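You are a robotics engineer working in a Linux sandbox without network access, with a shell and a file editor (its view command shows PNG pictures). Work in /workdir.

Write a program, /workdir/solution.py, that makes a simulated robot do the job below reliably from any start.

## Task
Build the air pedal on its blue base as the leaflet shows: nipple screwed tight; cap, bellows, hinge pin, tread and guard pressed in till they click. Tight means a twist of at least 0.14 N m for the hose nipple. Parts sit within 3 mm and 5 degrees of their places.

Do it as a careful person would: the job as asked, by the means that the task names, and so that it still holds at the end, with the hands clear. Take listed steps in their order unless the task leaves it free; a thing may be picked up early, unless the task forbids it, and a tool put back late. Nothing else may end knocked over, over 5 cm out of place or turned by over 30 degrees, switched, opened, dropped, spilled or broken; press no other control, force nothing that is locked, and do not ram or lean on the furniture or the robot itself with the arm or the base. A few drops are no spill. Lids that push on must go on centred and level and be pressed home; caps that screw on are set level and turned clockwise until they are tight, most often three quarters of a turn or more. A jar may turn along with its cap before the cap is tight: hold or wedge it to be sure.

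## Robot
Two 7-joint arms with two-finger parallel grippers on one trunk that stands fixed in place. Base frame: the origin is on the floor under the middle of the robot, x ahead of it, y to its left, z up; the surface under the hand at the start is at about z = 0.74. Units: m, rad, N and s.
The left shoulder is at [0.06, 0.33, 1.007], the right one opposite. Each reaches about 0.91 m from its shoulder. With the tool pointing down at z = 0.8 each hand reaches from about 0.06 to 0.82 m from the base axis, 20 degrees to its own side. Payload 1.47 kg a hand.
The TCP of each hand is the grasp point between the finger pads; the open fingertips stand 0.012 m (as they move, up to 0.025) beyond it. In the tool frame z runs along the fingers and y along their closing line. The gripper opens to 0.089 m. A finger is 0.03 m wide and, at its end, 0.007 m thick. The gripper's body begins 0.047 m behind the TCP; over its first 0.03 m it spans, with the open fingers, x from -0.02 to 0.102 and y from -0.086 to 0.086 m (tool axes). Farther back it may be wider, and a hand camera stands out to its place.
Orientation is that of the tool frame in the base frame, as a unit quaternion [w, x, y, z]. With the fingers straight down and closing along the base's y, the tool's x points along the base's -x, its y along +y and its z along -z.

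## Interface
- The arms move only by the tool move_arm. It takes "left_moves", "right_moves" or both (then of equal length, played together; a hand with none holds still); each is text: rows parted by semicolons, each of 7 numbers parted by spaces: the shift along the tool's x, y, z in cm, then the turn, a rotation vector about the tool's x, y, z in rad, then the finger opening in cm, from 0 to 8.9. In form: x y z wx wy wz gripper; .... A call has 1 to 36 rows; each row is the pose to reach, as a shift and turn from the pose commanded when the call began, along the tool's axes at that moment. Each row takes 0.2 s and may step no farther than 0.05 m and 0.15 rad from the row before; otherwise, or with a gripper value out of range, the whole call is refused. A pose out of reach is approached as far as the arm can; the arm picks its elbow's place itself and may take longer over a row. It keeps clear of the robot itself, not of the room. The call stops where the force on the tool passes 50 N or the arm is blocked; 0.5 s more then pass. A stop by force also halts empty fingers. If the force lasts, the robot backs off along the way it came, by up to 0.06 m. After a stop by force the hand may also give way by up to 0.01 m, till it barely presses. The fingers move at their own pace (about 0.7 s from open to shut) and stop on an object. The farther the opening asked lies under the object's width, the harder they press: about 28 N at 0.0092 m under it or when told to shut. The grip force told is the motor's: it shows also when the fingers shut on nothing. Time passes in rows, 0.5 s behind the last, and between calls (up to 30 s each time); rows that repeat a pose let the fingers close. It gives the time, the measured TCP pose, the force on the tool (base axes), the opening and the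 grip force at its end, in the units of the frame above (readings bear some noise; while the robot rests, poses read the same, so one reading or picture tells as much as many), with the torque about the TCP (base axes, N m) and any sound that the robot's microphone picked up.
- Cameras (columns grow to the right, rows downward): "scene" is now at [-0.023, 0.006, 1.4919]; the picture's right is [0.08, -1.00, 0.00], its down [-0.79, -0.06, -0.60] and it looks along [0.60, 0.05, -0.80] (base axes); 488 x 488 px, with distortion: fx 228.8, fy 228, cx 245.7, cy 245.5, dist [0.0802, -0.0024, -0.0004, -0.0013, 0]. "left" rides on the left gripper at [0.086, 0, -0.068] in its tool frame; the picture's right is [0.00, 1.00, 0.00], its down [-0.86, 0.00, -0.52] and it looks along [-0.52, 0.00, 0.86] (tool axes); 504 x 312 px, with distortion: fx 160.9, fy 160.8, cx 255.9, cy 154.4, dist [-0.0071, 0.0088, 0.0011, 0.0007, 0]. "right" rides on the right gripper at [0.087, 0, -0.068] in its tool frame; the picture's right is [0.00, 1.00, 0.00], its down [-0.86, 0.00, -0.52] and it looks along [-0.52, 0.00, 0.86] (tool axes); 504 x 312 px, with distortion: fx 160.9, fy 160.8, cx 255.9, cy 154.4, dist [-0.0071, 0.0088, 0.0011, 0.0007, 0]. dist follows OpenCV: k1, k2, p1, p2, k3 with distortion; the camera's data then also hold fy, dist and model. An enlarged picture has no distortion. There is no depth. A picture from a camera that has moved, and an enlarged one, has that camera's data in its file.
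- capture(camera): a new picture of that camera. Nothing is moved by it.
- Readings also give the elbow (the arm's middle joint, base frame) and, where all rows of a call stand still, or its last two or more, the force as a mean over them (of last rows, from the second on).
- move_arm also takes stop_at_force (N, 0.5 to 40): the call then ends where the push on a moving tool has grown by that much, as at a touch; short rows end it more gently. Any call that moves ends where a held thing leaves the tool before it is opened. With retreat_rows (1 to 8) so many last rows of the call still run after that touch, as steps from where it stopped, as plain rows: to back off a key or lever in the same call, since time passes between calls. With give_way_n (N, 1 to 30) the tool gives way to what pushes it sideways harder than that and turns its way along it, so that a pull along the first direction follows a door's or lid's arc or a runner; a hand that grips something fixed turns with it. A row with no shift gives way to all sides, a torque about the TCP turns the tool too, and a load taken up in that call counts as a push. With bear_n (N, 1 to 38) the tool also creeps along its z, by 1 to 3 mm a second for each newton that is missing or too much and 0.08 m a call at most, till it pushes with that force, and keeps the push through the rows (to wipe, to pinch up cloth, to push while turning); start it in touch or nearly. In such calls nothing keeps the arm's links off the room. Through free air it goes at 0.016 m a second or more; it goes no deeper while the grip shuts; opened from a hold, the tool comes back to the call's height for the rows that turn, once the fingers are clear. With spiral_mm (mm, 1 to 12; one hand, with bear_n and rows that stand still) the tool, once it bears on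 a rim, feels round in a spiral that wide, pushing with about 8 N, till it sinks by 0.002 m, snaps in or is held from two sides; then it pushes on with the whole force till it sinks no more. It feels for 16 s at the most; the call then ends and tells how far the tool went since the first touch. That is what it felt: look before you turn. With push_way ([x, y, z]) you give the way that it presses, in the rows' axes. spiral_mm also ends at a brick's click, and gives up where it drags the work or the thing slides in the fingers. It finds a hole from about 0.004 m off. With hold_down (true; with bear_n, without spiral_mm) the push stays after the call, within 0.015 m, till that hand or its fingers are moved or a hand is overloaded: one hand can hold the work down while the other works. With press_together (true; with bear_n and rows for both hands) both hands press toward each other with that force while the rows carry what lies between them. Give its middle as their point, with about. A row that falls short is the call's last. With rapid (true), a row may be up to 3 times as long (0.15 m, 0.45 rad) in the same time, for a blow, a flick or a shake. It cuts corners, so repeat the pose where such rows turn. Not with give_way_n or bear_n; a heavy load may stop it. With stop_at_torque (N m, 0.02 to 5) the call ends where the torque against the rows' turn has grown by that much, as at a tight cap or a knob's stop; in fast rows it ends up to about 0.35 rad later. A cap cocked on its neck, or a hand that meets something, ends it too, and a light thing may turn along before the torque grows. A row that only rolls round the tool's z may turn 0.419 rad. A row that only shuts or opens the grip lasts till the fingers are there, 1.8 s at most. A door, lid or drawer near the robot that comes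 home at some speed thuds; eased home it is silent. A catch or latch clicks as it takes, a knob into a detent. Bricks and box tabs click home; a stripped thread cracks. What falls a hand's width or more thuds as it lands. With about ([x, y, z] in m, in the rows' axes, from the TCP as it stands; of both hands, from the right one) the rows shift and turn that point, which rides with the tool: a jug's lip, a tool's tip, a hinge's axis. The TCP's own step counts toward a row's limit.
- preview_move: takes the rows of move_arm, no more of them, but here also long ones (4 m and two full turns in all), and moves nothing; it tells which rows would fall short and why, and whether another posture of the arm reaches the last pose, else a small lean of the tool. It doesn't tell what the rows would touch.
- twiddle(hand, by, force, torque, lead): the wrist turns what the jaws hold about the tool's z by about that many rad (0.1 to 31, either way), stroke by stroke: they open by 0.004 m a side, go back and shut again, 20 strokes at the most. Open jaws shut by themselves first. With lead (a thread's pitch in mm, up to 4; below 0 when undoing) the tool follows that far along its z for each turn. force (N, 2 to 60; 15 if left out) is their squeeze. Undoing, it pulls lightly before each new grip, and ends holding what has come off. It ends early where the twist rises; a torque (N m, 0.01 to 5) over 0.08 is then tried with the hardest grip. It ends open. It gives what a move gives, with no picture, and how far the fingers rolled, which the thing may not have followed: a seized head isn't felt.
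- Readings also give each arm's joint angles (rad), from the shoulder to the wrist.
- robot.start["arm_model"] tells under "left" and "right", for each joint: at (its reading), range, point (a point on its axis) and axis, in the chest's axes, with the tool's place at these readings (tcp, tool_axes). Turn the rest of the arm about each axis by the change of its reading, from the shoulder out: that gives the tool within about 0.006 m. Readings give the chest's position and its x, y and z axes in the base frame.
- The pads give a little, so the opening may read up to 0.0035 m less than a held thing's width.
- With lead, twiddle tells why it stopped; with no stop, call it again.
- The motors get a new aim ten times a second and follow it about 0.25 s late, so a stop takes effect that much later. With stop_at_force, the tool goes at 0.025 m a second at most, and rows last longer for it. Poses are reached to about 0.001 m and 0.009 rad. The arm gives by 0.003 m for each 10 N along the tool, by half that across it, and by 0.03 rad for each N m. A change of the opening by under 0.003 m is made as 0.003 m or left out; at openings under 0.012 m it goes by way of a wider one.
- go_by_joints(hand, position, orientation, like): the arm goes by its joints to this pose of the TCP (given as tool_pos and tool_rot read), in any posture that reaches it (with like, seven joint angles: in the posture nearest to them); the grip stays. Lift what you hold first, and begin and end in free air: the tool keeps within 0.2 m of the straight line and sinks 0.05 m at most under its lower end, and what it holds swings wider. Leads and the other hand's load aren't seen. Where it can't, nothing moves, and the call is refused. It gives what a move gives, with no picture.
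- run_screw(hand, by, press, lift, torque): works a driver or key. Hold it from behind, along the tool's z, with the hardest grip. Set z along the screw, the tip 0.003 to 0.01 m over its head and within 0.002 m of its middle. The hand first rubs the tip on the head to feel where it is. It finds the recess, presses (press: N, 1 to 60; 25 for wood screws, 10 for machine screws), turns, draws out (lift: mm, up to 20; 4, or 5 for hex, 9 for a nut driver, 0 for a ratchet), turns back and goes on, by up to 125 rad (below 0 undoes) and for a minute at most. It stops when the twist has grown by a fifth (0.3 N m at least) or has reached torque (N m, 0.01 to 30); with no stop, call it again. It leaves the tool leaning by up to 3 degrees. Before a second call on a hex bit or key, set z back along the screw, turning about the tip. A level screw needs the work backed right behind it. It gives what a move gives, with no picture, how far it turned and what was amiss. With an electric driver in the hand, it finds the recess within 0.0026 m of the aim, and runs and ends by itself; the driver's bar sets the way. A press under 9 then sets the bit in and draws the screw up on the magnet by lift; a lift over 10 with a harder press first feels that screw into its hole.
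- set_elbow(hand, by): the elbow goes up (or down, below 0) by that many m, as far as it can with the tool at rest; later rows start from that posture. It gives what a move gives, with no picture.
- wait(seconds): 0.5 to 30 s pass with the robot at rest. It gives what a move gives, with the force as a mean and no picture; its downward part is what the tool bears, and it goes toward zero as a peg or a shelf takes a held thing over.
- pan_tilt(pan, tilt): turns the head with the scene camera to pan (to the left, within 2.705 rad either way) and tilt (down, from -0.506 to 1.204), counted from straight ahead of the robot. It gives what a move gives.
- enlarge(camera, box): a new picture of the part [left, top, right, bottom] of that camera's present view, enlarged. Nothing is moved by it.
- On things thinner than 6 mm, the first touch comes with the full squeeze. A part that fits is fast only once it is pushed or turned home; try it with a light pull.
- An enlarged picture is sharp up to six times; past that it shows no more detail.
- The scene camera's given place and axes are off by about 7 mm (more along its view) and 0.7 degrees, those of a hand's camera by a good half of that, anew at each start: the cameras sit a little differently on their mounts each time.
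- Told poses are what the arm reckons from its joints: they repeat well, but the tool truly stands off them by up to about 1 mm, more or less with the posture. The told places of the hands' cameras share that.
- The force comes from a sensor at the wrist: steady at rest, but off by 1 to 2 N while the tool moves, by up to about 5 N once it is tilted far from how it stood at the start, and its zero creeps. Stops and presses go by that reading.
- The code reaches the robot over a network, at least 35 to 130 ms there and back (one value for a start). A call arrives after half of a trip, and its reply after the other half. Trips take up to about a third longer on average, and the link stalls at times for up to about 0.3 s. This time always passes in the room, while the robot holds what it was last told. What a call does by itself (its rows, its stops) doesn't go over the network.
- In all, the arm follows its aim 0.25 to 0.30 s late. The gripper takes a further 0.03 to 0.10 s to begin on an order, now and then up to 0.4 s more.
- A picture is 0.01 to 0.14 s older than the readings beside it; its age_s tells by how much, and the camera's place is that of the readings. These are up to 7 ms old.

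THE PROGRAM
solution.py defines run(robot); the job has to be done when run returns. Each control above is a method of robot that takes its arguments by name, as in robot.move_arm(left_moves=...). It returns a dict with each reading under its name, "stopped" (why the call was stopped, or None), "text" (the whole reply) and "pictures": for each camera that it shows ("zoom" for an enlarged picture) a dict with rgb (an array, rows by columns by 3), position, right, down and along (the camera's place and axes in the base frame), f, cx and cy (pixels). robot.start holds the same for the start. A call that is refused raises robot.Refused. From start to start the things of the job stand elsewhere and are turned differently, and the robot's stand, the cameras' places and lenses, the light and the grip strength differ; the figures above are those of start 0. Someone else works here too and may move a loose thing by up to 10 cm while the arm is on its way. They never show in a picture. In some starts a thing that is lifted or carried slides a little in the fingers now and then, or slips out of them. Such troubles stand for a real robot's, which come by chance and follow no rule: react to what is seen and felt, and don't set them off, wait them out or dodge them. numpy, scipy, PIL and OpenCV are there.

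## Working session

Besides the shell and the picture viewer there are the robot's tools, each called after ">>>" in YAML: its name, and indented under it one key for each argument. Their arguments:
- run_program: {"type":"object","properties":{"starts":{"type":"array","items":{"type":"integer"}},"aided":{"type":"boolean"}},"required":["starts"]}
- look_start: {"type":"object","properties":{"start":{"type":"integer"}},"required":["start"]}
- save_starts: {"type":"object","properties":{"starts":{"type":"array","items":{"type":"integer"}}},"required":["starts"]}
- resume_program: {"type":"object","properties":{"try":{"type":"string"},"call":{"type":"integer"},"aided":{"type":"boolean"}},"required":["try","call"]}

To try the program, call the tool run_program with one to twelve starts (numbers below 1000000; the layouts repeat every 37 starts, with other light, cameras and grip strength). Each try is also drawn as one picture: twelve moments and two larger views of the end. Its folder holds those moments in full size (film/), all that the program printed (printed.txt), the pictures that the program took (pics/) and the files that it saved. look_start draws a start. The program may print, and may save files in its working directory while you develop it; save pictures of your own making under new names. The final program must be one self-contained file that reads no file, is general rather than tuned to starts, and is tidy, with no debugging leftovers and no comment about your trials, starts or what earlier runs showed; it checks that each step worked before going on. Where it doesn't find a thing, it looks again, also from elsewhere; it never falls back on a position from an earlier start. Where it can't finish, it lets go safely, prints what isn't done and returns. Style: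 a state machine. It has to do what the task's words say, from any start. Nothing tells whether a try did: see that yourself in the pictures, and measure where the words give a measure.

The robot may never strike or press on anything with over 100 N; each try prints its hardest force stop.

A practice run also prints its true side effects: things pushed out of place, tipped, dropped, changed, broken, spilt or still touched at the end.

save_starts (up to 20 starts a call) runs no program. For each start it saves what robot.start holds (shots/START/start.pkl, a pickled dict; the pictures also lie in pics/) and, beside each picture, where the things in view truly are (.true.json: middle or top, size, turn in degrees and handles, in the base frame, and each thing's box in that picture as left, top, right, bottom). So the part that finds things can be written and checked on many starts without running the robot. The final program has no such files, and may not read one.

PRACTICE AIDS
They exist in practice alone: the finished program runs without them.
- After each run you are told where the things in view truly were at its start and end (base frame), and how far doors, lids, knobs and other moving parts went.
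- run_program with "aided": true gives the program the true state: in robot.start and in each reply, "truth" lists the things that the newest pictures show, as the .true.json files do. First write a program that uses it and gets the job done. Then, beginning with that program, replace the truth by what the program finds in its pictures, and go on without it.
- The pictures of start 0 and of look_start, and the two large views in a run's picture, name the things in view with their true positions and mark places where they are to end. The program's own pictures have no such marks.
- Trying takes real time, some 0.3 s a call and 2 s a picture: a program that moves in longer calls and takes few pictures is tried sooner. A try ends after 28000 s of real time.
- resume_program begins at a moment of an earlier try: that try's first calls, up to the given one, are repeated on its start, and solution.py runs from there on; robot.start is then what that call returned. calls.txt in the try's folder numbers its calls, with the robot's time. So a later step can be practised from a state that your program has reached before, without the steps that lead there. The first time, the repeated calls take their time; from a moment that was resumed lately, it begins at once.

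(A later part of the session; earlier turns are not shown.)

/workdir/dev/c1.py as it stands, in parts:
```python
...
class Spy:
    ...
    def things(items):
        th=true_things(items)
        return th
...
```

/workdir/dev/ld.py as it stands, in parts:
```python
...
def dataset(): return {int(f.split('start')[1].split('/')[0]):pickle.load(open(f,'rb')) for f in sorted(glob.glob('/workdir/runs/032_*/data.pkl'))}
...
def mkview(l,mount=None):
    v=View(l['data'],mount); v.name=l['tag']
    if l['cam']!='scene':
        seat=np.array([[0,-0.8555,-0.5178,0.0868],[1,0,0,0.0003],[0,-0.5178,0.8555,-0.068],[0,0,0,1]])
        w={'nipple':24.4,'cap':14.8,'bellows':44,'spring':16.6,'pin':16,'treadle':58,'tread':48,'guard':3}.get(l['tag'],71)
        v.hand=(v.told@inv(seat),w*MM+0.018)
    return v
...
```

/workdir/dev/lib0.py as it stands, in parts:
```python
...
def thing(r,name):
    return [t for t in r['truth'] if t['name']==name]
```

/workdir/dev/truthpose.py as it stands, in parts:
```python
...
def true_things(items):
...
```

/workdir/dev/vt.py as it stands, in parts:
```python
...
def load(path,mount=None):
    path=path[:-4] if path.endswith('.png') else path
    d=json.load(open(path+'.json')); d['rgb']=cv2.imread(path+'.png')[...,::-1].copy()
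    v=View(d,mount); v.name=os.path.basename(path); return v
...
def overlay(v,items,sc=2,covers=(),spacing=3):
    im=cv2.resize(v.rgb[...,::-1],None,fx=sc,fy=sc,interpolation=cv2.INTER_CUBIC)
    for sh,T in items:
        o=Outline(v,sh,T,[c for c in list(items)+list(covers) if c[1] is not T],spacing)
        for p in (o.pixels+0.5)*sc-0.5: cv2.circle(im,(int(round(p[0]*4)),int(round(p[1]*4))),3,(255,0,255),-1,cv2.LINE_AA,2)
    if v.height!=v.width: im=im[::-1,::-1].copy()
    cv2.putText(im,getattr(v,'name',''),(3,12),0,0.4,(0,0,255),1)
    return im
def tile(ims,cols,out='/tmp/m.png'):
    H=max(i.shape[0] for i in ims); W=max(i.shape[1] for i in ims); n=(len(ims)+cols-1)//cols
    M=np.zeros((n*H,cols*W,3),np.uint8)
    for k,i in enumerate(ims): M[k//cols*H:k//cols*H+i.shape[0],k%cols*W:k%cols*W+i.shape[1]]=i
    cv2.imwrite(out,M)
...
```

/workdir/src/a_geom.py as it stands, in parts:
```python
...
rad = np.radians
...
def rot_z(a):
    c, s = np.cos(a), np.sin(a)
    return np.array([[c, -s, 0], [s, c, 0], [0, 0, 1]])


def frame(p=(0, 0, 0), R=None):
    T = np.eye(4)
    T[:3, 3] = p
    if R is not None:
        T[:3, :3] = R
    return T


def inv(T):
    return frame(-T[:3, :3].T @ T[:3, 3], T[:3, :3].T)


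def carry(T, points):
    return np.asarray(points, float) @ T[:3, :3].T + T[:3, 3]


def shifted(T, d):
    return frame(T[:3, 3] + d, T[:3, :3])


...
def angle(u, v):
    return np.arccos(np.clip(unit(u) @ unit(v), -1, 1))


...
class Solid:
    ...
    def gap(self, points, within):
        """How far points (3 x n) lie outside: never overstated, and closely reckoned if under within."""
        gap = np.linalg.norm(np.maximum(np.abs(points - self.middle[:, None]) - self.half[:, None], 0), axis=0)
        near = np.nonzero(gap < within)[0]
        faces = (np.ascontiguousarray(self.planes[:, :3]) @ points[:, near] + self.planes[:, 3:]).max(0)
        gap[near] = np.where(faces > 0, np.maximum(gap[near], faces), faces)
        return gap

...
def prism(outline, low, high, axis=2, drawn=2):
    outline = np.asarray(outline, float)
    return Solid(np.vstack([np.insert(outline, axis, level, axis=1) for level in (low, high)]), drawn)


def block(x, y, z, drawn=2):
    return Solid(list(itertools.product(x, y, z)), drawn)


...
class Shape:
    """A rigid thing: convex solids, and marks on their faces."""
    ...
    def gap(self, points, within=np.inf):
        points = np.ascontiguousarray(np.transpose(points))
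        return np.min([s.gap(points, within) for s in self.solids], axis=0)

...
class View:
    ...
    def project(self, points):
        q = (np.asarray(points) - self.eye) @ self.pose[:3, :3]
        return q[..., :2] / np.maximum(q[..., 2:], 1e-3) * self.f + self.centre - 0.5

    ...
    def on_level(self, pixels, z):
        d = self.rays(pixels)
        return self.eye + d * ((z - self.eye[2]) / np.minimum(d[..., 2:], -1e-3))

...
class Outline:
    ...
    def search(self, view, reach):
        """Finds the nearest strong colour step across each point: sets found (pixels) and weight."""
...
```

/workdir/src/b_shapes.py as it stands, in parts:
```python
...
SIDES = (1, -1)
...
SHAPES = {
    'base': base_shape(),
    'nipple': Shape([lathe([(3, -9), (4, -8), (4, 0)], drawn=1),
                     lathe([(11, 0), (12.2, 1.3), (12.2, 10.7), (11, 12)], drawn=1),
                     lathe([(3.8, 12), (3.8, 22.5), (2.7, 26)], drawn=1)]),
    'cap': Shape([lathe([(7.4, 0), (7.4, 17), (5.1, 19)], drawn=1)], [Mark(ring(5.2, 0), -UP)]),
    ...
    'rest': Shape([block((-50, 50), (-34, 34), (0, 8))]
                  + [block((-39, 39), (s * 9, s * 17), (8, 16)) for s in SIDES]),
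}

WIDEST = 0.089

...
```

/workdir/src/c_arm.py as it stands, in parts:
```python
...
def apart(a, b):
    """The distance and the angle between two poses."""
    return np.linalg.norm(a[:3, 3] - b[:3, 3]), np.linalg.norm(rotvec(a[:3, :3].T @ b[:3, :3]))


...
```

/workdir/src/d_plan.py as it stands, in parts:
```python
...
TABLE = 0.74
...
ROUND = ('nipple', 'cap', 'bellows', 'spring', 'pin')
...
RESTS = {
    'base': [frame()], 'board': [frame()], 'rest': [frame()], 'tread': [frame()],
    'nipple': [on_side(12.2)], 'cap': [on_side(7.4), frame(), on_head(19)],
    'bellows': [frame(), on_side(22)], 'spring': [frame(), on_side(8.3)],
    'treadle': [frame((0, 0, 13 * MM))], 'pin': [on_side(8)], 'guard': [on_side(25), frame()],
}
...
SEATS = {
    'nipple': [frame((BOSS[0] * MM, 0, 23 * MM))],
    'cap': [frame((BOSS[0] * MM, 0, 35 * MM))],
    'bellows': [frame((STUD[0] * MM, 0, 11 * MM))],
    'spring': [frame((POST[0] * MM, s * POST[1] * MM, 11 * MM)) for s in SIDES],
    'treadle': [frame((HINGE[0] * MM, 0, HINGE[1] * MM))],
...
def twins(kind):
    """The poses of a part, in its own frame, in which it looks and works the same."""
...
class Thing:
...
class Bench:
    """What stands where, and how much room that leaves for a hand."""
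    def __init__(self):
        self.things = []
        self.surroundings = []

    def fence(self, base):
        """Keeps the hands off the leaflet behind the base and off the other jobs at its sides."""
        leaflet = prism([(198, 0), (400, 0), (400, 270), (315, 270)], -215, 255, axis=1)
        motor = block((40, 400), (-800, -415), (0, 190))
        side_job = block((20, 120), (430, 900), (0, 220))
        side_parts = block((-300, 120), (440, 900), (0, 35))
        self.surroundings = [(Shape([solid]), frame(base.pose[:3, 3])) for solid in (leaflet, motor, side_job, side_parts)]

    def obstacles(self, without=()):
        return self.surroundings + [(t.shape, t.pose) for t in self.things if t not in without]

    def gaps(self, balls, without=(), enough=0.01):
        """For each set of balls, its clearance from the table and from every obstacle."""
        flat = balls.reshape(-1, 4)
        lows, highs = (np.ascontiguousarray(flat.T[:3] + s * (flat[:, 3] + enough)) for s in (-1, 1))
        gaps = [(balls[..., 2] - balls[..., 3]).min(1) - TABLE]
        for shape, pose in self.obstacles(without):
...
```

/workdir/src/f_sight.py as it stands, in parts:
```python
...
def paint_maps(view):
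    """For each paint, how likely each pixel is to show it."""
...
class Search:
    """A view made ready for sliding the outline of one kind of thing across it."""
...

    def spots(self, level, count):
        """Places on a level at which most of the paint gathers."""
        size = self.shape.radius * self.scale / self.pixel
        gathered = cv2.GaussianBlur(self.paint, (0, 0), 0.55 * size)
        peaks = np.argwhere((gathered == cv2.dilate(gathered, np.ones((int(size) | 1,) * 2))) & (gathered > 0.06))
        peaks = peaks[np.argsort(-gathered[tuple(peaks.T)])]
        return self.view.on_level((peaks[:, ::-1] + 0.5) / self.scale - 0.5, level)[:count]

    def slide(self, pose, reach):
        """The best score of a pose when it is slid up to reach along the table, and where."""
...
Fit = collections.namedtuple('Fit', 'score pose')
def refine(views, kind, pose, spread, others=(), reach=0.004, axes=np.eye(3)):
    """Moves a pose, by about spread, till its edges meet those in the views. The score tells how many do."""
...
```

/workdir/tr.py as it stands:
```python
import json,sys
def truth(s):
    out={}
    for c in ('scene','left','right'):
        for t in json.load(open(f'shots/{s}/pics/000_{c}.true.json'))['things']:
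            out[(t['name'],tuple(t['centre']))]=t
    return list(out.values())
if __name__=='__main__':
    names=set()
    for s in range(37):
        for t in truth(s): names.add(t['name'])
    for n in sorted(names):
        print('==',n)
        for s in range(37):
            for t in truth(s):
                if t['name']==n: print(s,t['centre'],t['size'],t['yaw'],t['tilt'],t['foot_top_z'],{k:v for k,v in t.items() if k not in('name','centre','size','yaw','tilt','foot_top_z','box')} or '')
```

View /tmp/m.png

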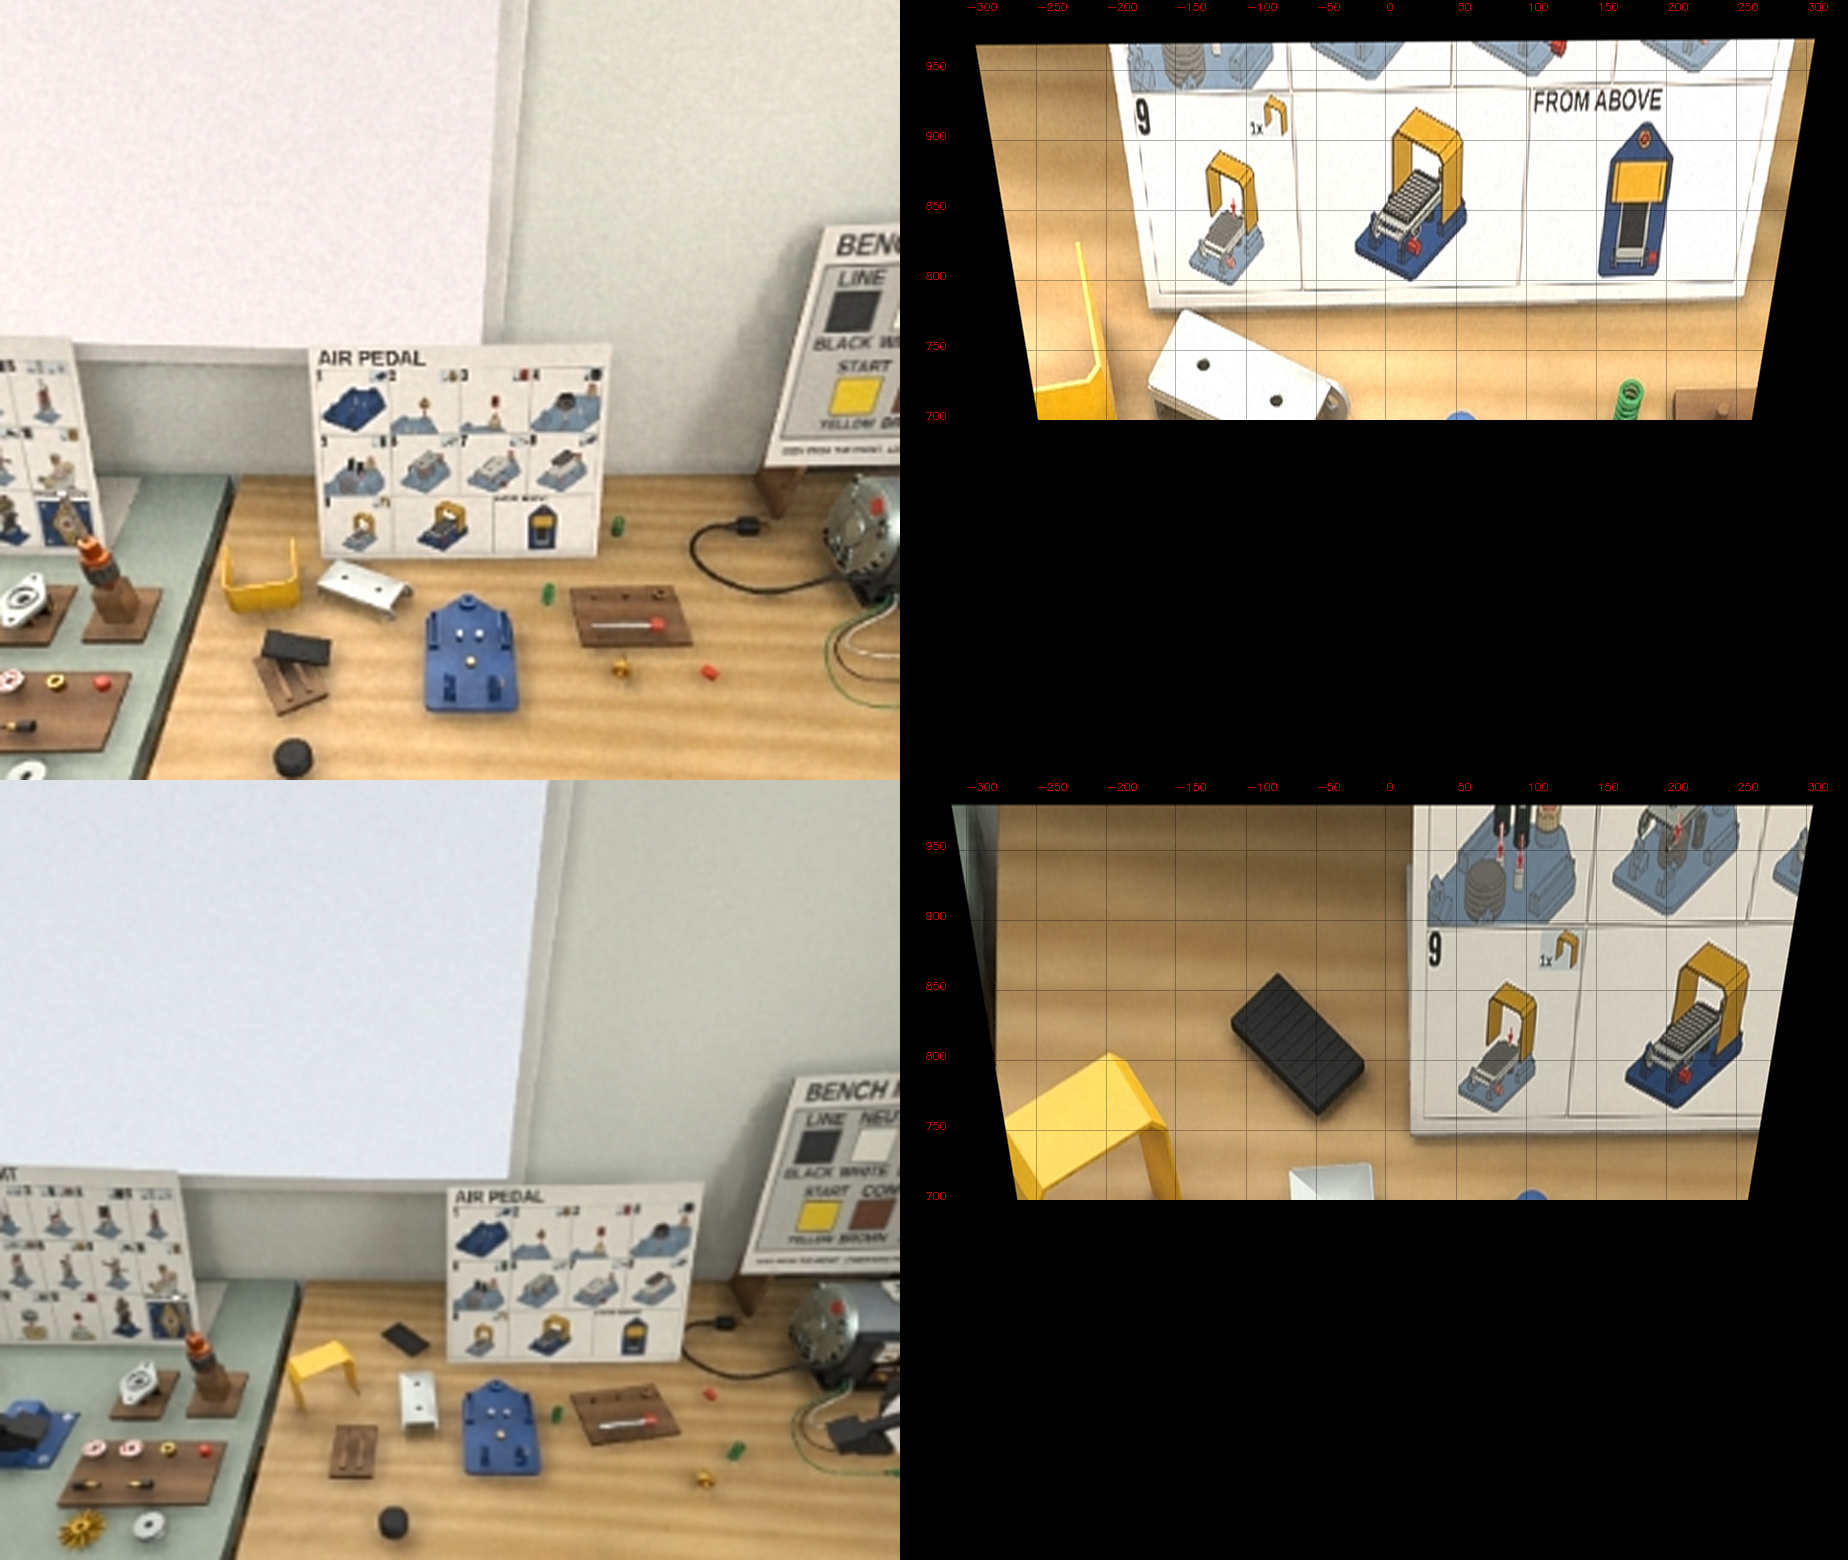

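```bash
cd /workdir; python3 - <<'E'
p='src/b_shapes.py'; s=open(p).read()
s=s.replace("""                  + [block((-39, 39), (s * 9, s * 17), (8, 16)) for s in SIDES]),
""","""                  + [block((-39, 39), (s * 9, s * 17), (8, 16)) for s in SIDES]),
    'leaflet': Shape([prism([(0, 0), (3, 0), (137, 265), (134, 265)], -210, 210, axis=1, drawn=1),
                      prism([(6, 0), (193, 0), (130, 250)], -208, 208, axis=1, drawn=0)]),
""")
open(p,'w').write(s)
p='src/d_plan.py'; s=open(p).read()
s=s.replace("'base': [frame()], 'board': [frame()], 'rest': [frame()], 'tread': [frame()],","'base': [frame()], 'board': [frame()], 'rest': [frame()], 'leaflet': [frame()], 'tread': [frame()],")
i=s.index("    def fence(self, base):"); j=s.index("    def obstacles(")
s=s[:i]+'''    def fence(self, base):
        """Keeps the hands off the other jobs at the two sides of the base."""
        motor = block((50, 400), (-800, -545), (0, 200))
        cord = block((90, 290), (-570, -345), (0, 22))
        side_job = block((20, 120), (430, 900), (0, 220))
        side_parts = block((-300, 120), (440, 900), (0, 35))
        self.surroundings = [(Shape([solid]), frame(base.pose[:3, 3])) for solid in (motor, cord, side_job, side_parts)]
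        self.sides = base.pose[1, 3] + np.array([-0.47, 0.42])

    def within(self, place):
        return 0.25 < place[0] < 1.0 and self.sides[0] < place[1] < self.sides[1]

    def all(self, *kinds):
        return [thing for thing in self.things if thing.kind in kinds]

'''+s[j:]
s=s.replace("        self.surroundings = []\n","        self.surroundings = []\n        self.sides = (-0.45, 0.45)\n")
open(p,'w').write(s)
E
cat > src/g_survey.py <<'E'


# ----------------------------------------------------------------------------
# Keeping track of the bench
# ----------------------------------------------------------------------------

LOOSE = ('board', 'rest', 'guard', 'treadle', 'tread', 'bellows', 'pin', 'nipple', 'cap', 'spring', 'spring')
FLAT = (0.004, 0.004, 0.0008, 0.006, 0.006, 0.1)
PROPPED = (0.006, 0.006, 0.005, 0.15, 0.15, 0.1)


def resting(kind, step=15):
    """The poses in which a thing can rest with its middle over the origin, a step (degrees) apart."""
    poses = []
    for rest in RESTS[kind]:
        centred = shifted(rest, -carry(rest, SHAPES[kind].middle) * [1, 1, 0])
        upright = abs(rest[2, 2]) > 0.5
        span = 360
        if kind in ('tread', 'rest') or kind == 'spring' or kind == 'guard' and upright:
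            span = 180
        if kind in ROUND and upright:
            span = step
        poses += [frame(R=rot_z(yaw)) @ centred for yaw in rad(np.arange(0, span, step))]
    return poses


def supports(kind, others):
    return [t for t in others if t.kind in ('board', 'rest', 'base') and kind in SEATS]


def headroom(kind, pose, others):
    """The distance from a thing to the nearest flat thing that it could lie on; below 0 if they overlap."""
    shape = SHAPES[kind]
    ends = np.vstack([solid.corners[solid.edges] for solid in shape.solids])
    points = carry(pose, np.vstack([ends[:, 0] + share * (ends[:, 1] - ends[:, 0]) for share in (0, 0.25, 0.5, 0.75)]))
    return min([t.shape.gap(carry(inv(t.pose), points), 0.02).min() for t in supports(kind, others)] + [0.02])


def raised(view, kind, pose, others):
    """A pose brought up along the line of sight till it lies on what is under it."""
    sight = view.eye - carry(pose, SHAPES[kind].middle)
    if headroom(kind, pose, others) > -0.003:
        return pose
    steps = [shifted(pose, sight / sight[2] * rise) for rise in (0.009, 0.011, 0.016)]
    return next((step for step in steps if headroom(kind, step, others) > -0.002), steps[-1])


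def match(search, guesses, reach, others):
    """The best fit near any of the guesses. Its score counts paint and edges."""
    view, kind = search.view, search.kind
    slid = sorted((search.slide(guess, reach) for guess in guesses), key=lambda found: -found[0])
    best = Fit(0.0, None)
    for score, pose in slid[:3]:
        if score > max(0.25, 0.8 * slid[0][0]):
            pose = raised(view, kind, pose, others)
            spread = PROPPED if headroom(kind, pose, others) < 0.002 else FLAT
            fit = refine([view], kind, pose, spread, others, max(0.002, 0.1 * SHAPES[kind].radius))
            best = max(best, Fit((fit.score + search.slide(fit.pose, 0)[0]) / 2, fit.pose), key=lambda f: f.score)
    return best


def clearest(views, place):
    """The view that shows a place farthest from its border."""
    return min(views, key=lambda view: np.abs(view.project(place) / [view.width, view.height] - 0.5).max())


def hunt(views, kind, bench, others):
    """The best fit for a kind of thing anywhere on the bench."""
    poses, best = resting(kind), Fit(0.0, None)
    level = TABLE + carry(poses[0], SHAPES[kind].middle)[2]
    for view in views:
        centre = view.on_level((view.width / 2, view.height / 2), level)
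        spots = [s for s in Search(view, kind, centre, others).spots(level) if bench.within(s)]
        for spot in [s for s in spots if clearest(views, s) is view][:3]:
            guesses = [shifted(pose, (*spot[:2], TABLE)) for pose in poses]
            reach = SHAPES[kind].radius * (1.1 if kind in ('pin', 'guard') else 0.6)
            best = max(best, match(Search(view, kind, spot, others), guesses, reach, others), key=lambda f: f.score)
    return best
E
python3 - <<'E'
p='/workdir/src/f_sight.py'; s=open(p).read()
s=s.replace("def spots(self, level, count):","def spots(self, level):").replace("- 0.5, level)[:count]","- 0.5, level)")
open(p,'w').write(s)
E
cat > dev/sv.py <<'E'
exec(open('/workdir/dev/ld.py').read())
D=dataset(); M=pickle.load(open('dev/mounts.pkl','rb')); ims=[]
for s in map(int,sys.argv[1:] or D):
    d=D[s]; items=d['items']+[t for l in d['log'] for t in (l['truth'] or [])]; T=true_things(d['items'])+true_things(items)
    vs=[mkview(l,M[s]['scene']) for l in d['log'][:3]]; b=Bench(); t0=time.time(); o=''
    L=[t for t in items if t['name']=='leaflet'][0]; R=rot_z(rad(L['yaw']+90))
    b.things=[Thing('leaflet',frame(np.array([*L['centre'][:2],TABLE])-R@[0.095,0,0],R))]
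    for kind in ('base',)+LOOSE:
        f=hunt(vs,kind,b,b.things)
        if f.pose is None: o+=' %s NONE'%kind; continue
        t=Thing(kind,f.pose); b.things.append(t)
        if kind=='base': b.fence(t)
        c=min([q for q in T if q.kind==kind],key=lambda q:np.linalg.norm(q.middle-t.middle))
        e=np.linalg.norm(c.middle-t.middle)*1000; a=min(np.degrees(apart(c.pose@tw,t.pose)[1]) for tw in (twins(kind) if kind in SEATS else twins('tread')))
        if kind in ROUND: a=np.degrees(angle(c.pose[:3,2],t.pose[:3,2])); a=min(a,180-a) if kind=='spring' else a
        o+=' %s %.2f'%(kind[:4]+kind[6:7],f.score)+('(%.0fmm %.0f°)'%(e,a) if e>4.5 or a>8 else '')
    print(s,'%.0fs'%(time.time()-t0),o,flush=True)
    ims+=[overlay(v,[(t.shape,t.pose) for t in b.things],1.3,spacing=3) for v in vs]
tile(ims[:9],3)
E
python3 dev/sv.py
```

```text
3701 14s  base 0.80 boar 0.42(444mm 11°) rest 0.40(277mm 79°) guar 0.96 treae 0.90 trea 0.52(150mm 71°) bells 1.26 pin 0.87(9mm 8°) nipp 0.86 cap 1.12(2mm 177°) spri 1.18(0mm 89°) spri 1.13(10mm 90°)
3702 13s  base 0.83 boar 0.87 rest 0.53 guar 1.02 treae 1.01 trea 0.82(14mm 5°) bells 1.23 pin 0.57(180mm 93°) nipp 0.79 cap NONE spri 1.24 spri 1.23
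3707 24s  base 0.74 boar 0.45(435mm 27°) rest 0.48(448mm 62°) guar 0.94 treae 0.86 trea 0.68(341mm 2°) bells 1.20 pin 0.87(4mm 10°) nipp 0.87 cap 1.12 spri 1.24(10mm 90°) spri 1.17
3709 16s  base 0.86 boar 0.49(483mm 9°) rest 0.29(242mm 76°) guar 0.84 treadle NONE trea 1.16 bells 1.22 pin 0.80(17mm 7°) nipp 0.92 cap 1.13 spri 1.23(10mm 90°) spri 1.20
3710 15s  base 0.85 boar 0.89 rest 0.72 guar 1.05 treae 0.97 trea 0.85(10mm 5°) bells 1.21 pin 0.53(151mm 99°) nipp 0.66 cap NONE spri 1.23 spri 1.23(10mm 90°)
3712 12s  base 0.81 boar 0.86 rest 0.43 guar 0.97 treae 0.94 trea 0.70(6mm 7°) bells 1.25 pin 0.56(144mm 147°) nipp 0.93 cap NONE spri 1.17 spri 1.17
3717 17s  base 0.78 boar 0.43(716mm 1°) rest 0.88(699mm 68°) guar 1.02 treae 0.91 trea 0.89(14mm 0°) bells 1.21 pin 0.93(13mm 0°) nipp 0.77 cap 1.08(2mm 176°) spri 1.22 spri 1.18
3721 17s  base 0.87 boar 0.92 rest 0.82 guar 0.95 treae 1.09 trea 1.17 bells 1.25 pin 0.57(185mm 85°) nipp 0.89 cap NONE spri 1.19 spri 1.18
3723 14s  base 0.70(6mm 0°) boar 0.94 rest 0.49(5mm 3°) guar 0.98 treae 0.92 trea 0.74(4mm 11°) bells 1.26 pin 0.56(61mm 56°) nipp 0.90 cap 0.38(627mm 66°) spri 1.22 spri 1.19
3728 14s  base 0.56 boar 0.80(8mm 1°) rest 0.79(7mm 0°) guar 0.83(9mm 1°) treadle NONE trea 0.91(7mm 5°) bells 1.02(12mm 90°) pin 0.55(120mm 17°) nipp 0.68(14mm 2°) cap NONE spri 1.09(15mm 0°) spri 1.08(9mm 90°)
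3733 15s  base 0.64 boar 0.88 rest 0.91 guar 0.95 treae 0.90 trea 1.13 bells 1.24 pin 0.53(189mm 163°) nipp 0.42(314mm 74°) cap NONE spri 1.21(12mm 90°) spri 1.14
3736 14s  base 0.84 boar 0.80 rest 0.68 guar 0.88 treae 0.95 trea 0.94(8mm 10°) bells 1.21 pin 0.47(137mm 176°) nipp 0.89 cap NONE spri 1.22 spri 1.14(9mm 90°)
```

```bash
cd /workdir; cat > dev/pm.py <<'E'
exec(open('/workdir/dev/ld.py').read())
D=dataset(); ims=[]
C={'wood':(90,90,90),'brown':(30,80,160),'blue':(255,0,0),'red':(0,0,255),'green':(0,255,0),'yellow':(0,255,255),'pale':(255,255,255),'black':(255,0,255)}
for s in map(int,sys.argv[1:]):
    for l in D[s]['log'][:3]:
        v=mkview(l); m=paint_maps(v); im=sum(m[k][...,None]*np.array(C[k]) for k in m).astype(np.uint8)
        ims+=[cv2.resize(i,None,fx=0.65,fy=0.65,interpolation=cv2.INTER_AREA) for i in (v.rgb[...,::-1],im)]
tile(ims,6)
E
python3 dev/pm.py 3701 3707 3709 3717 3728 3733
```

```text
(no output)
```

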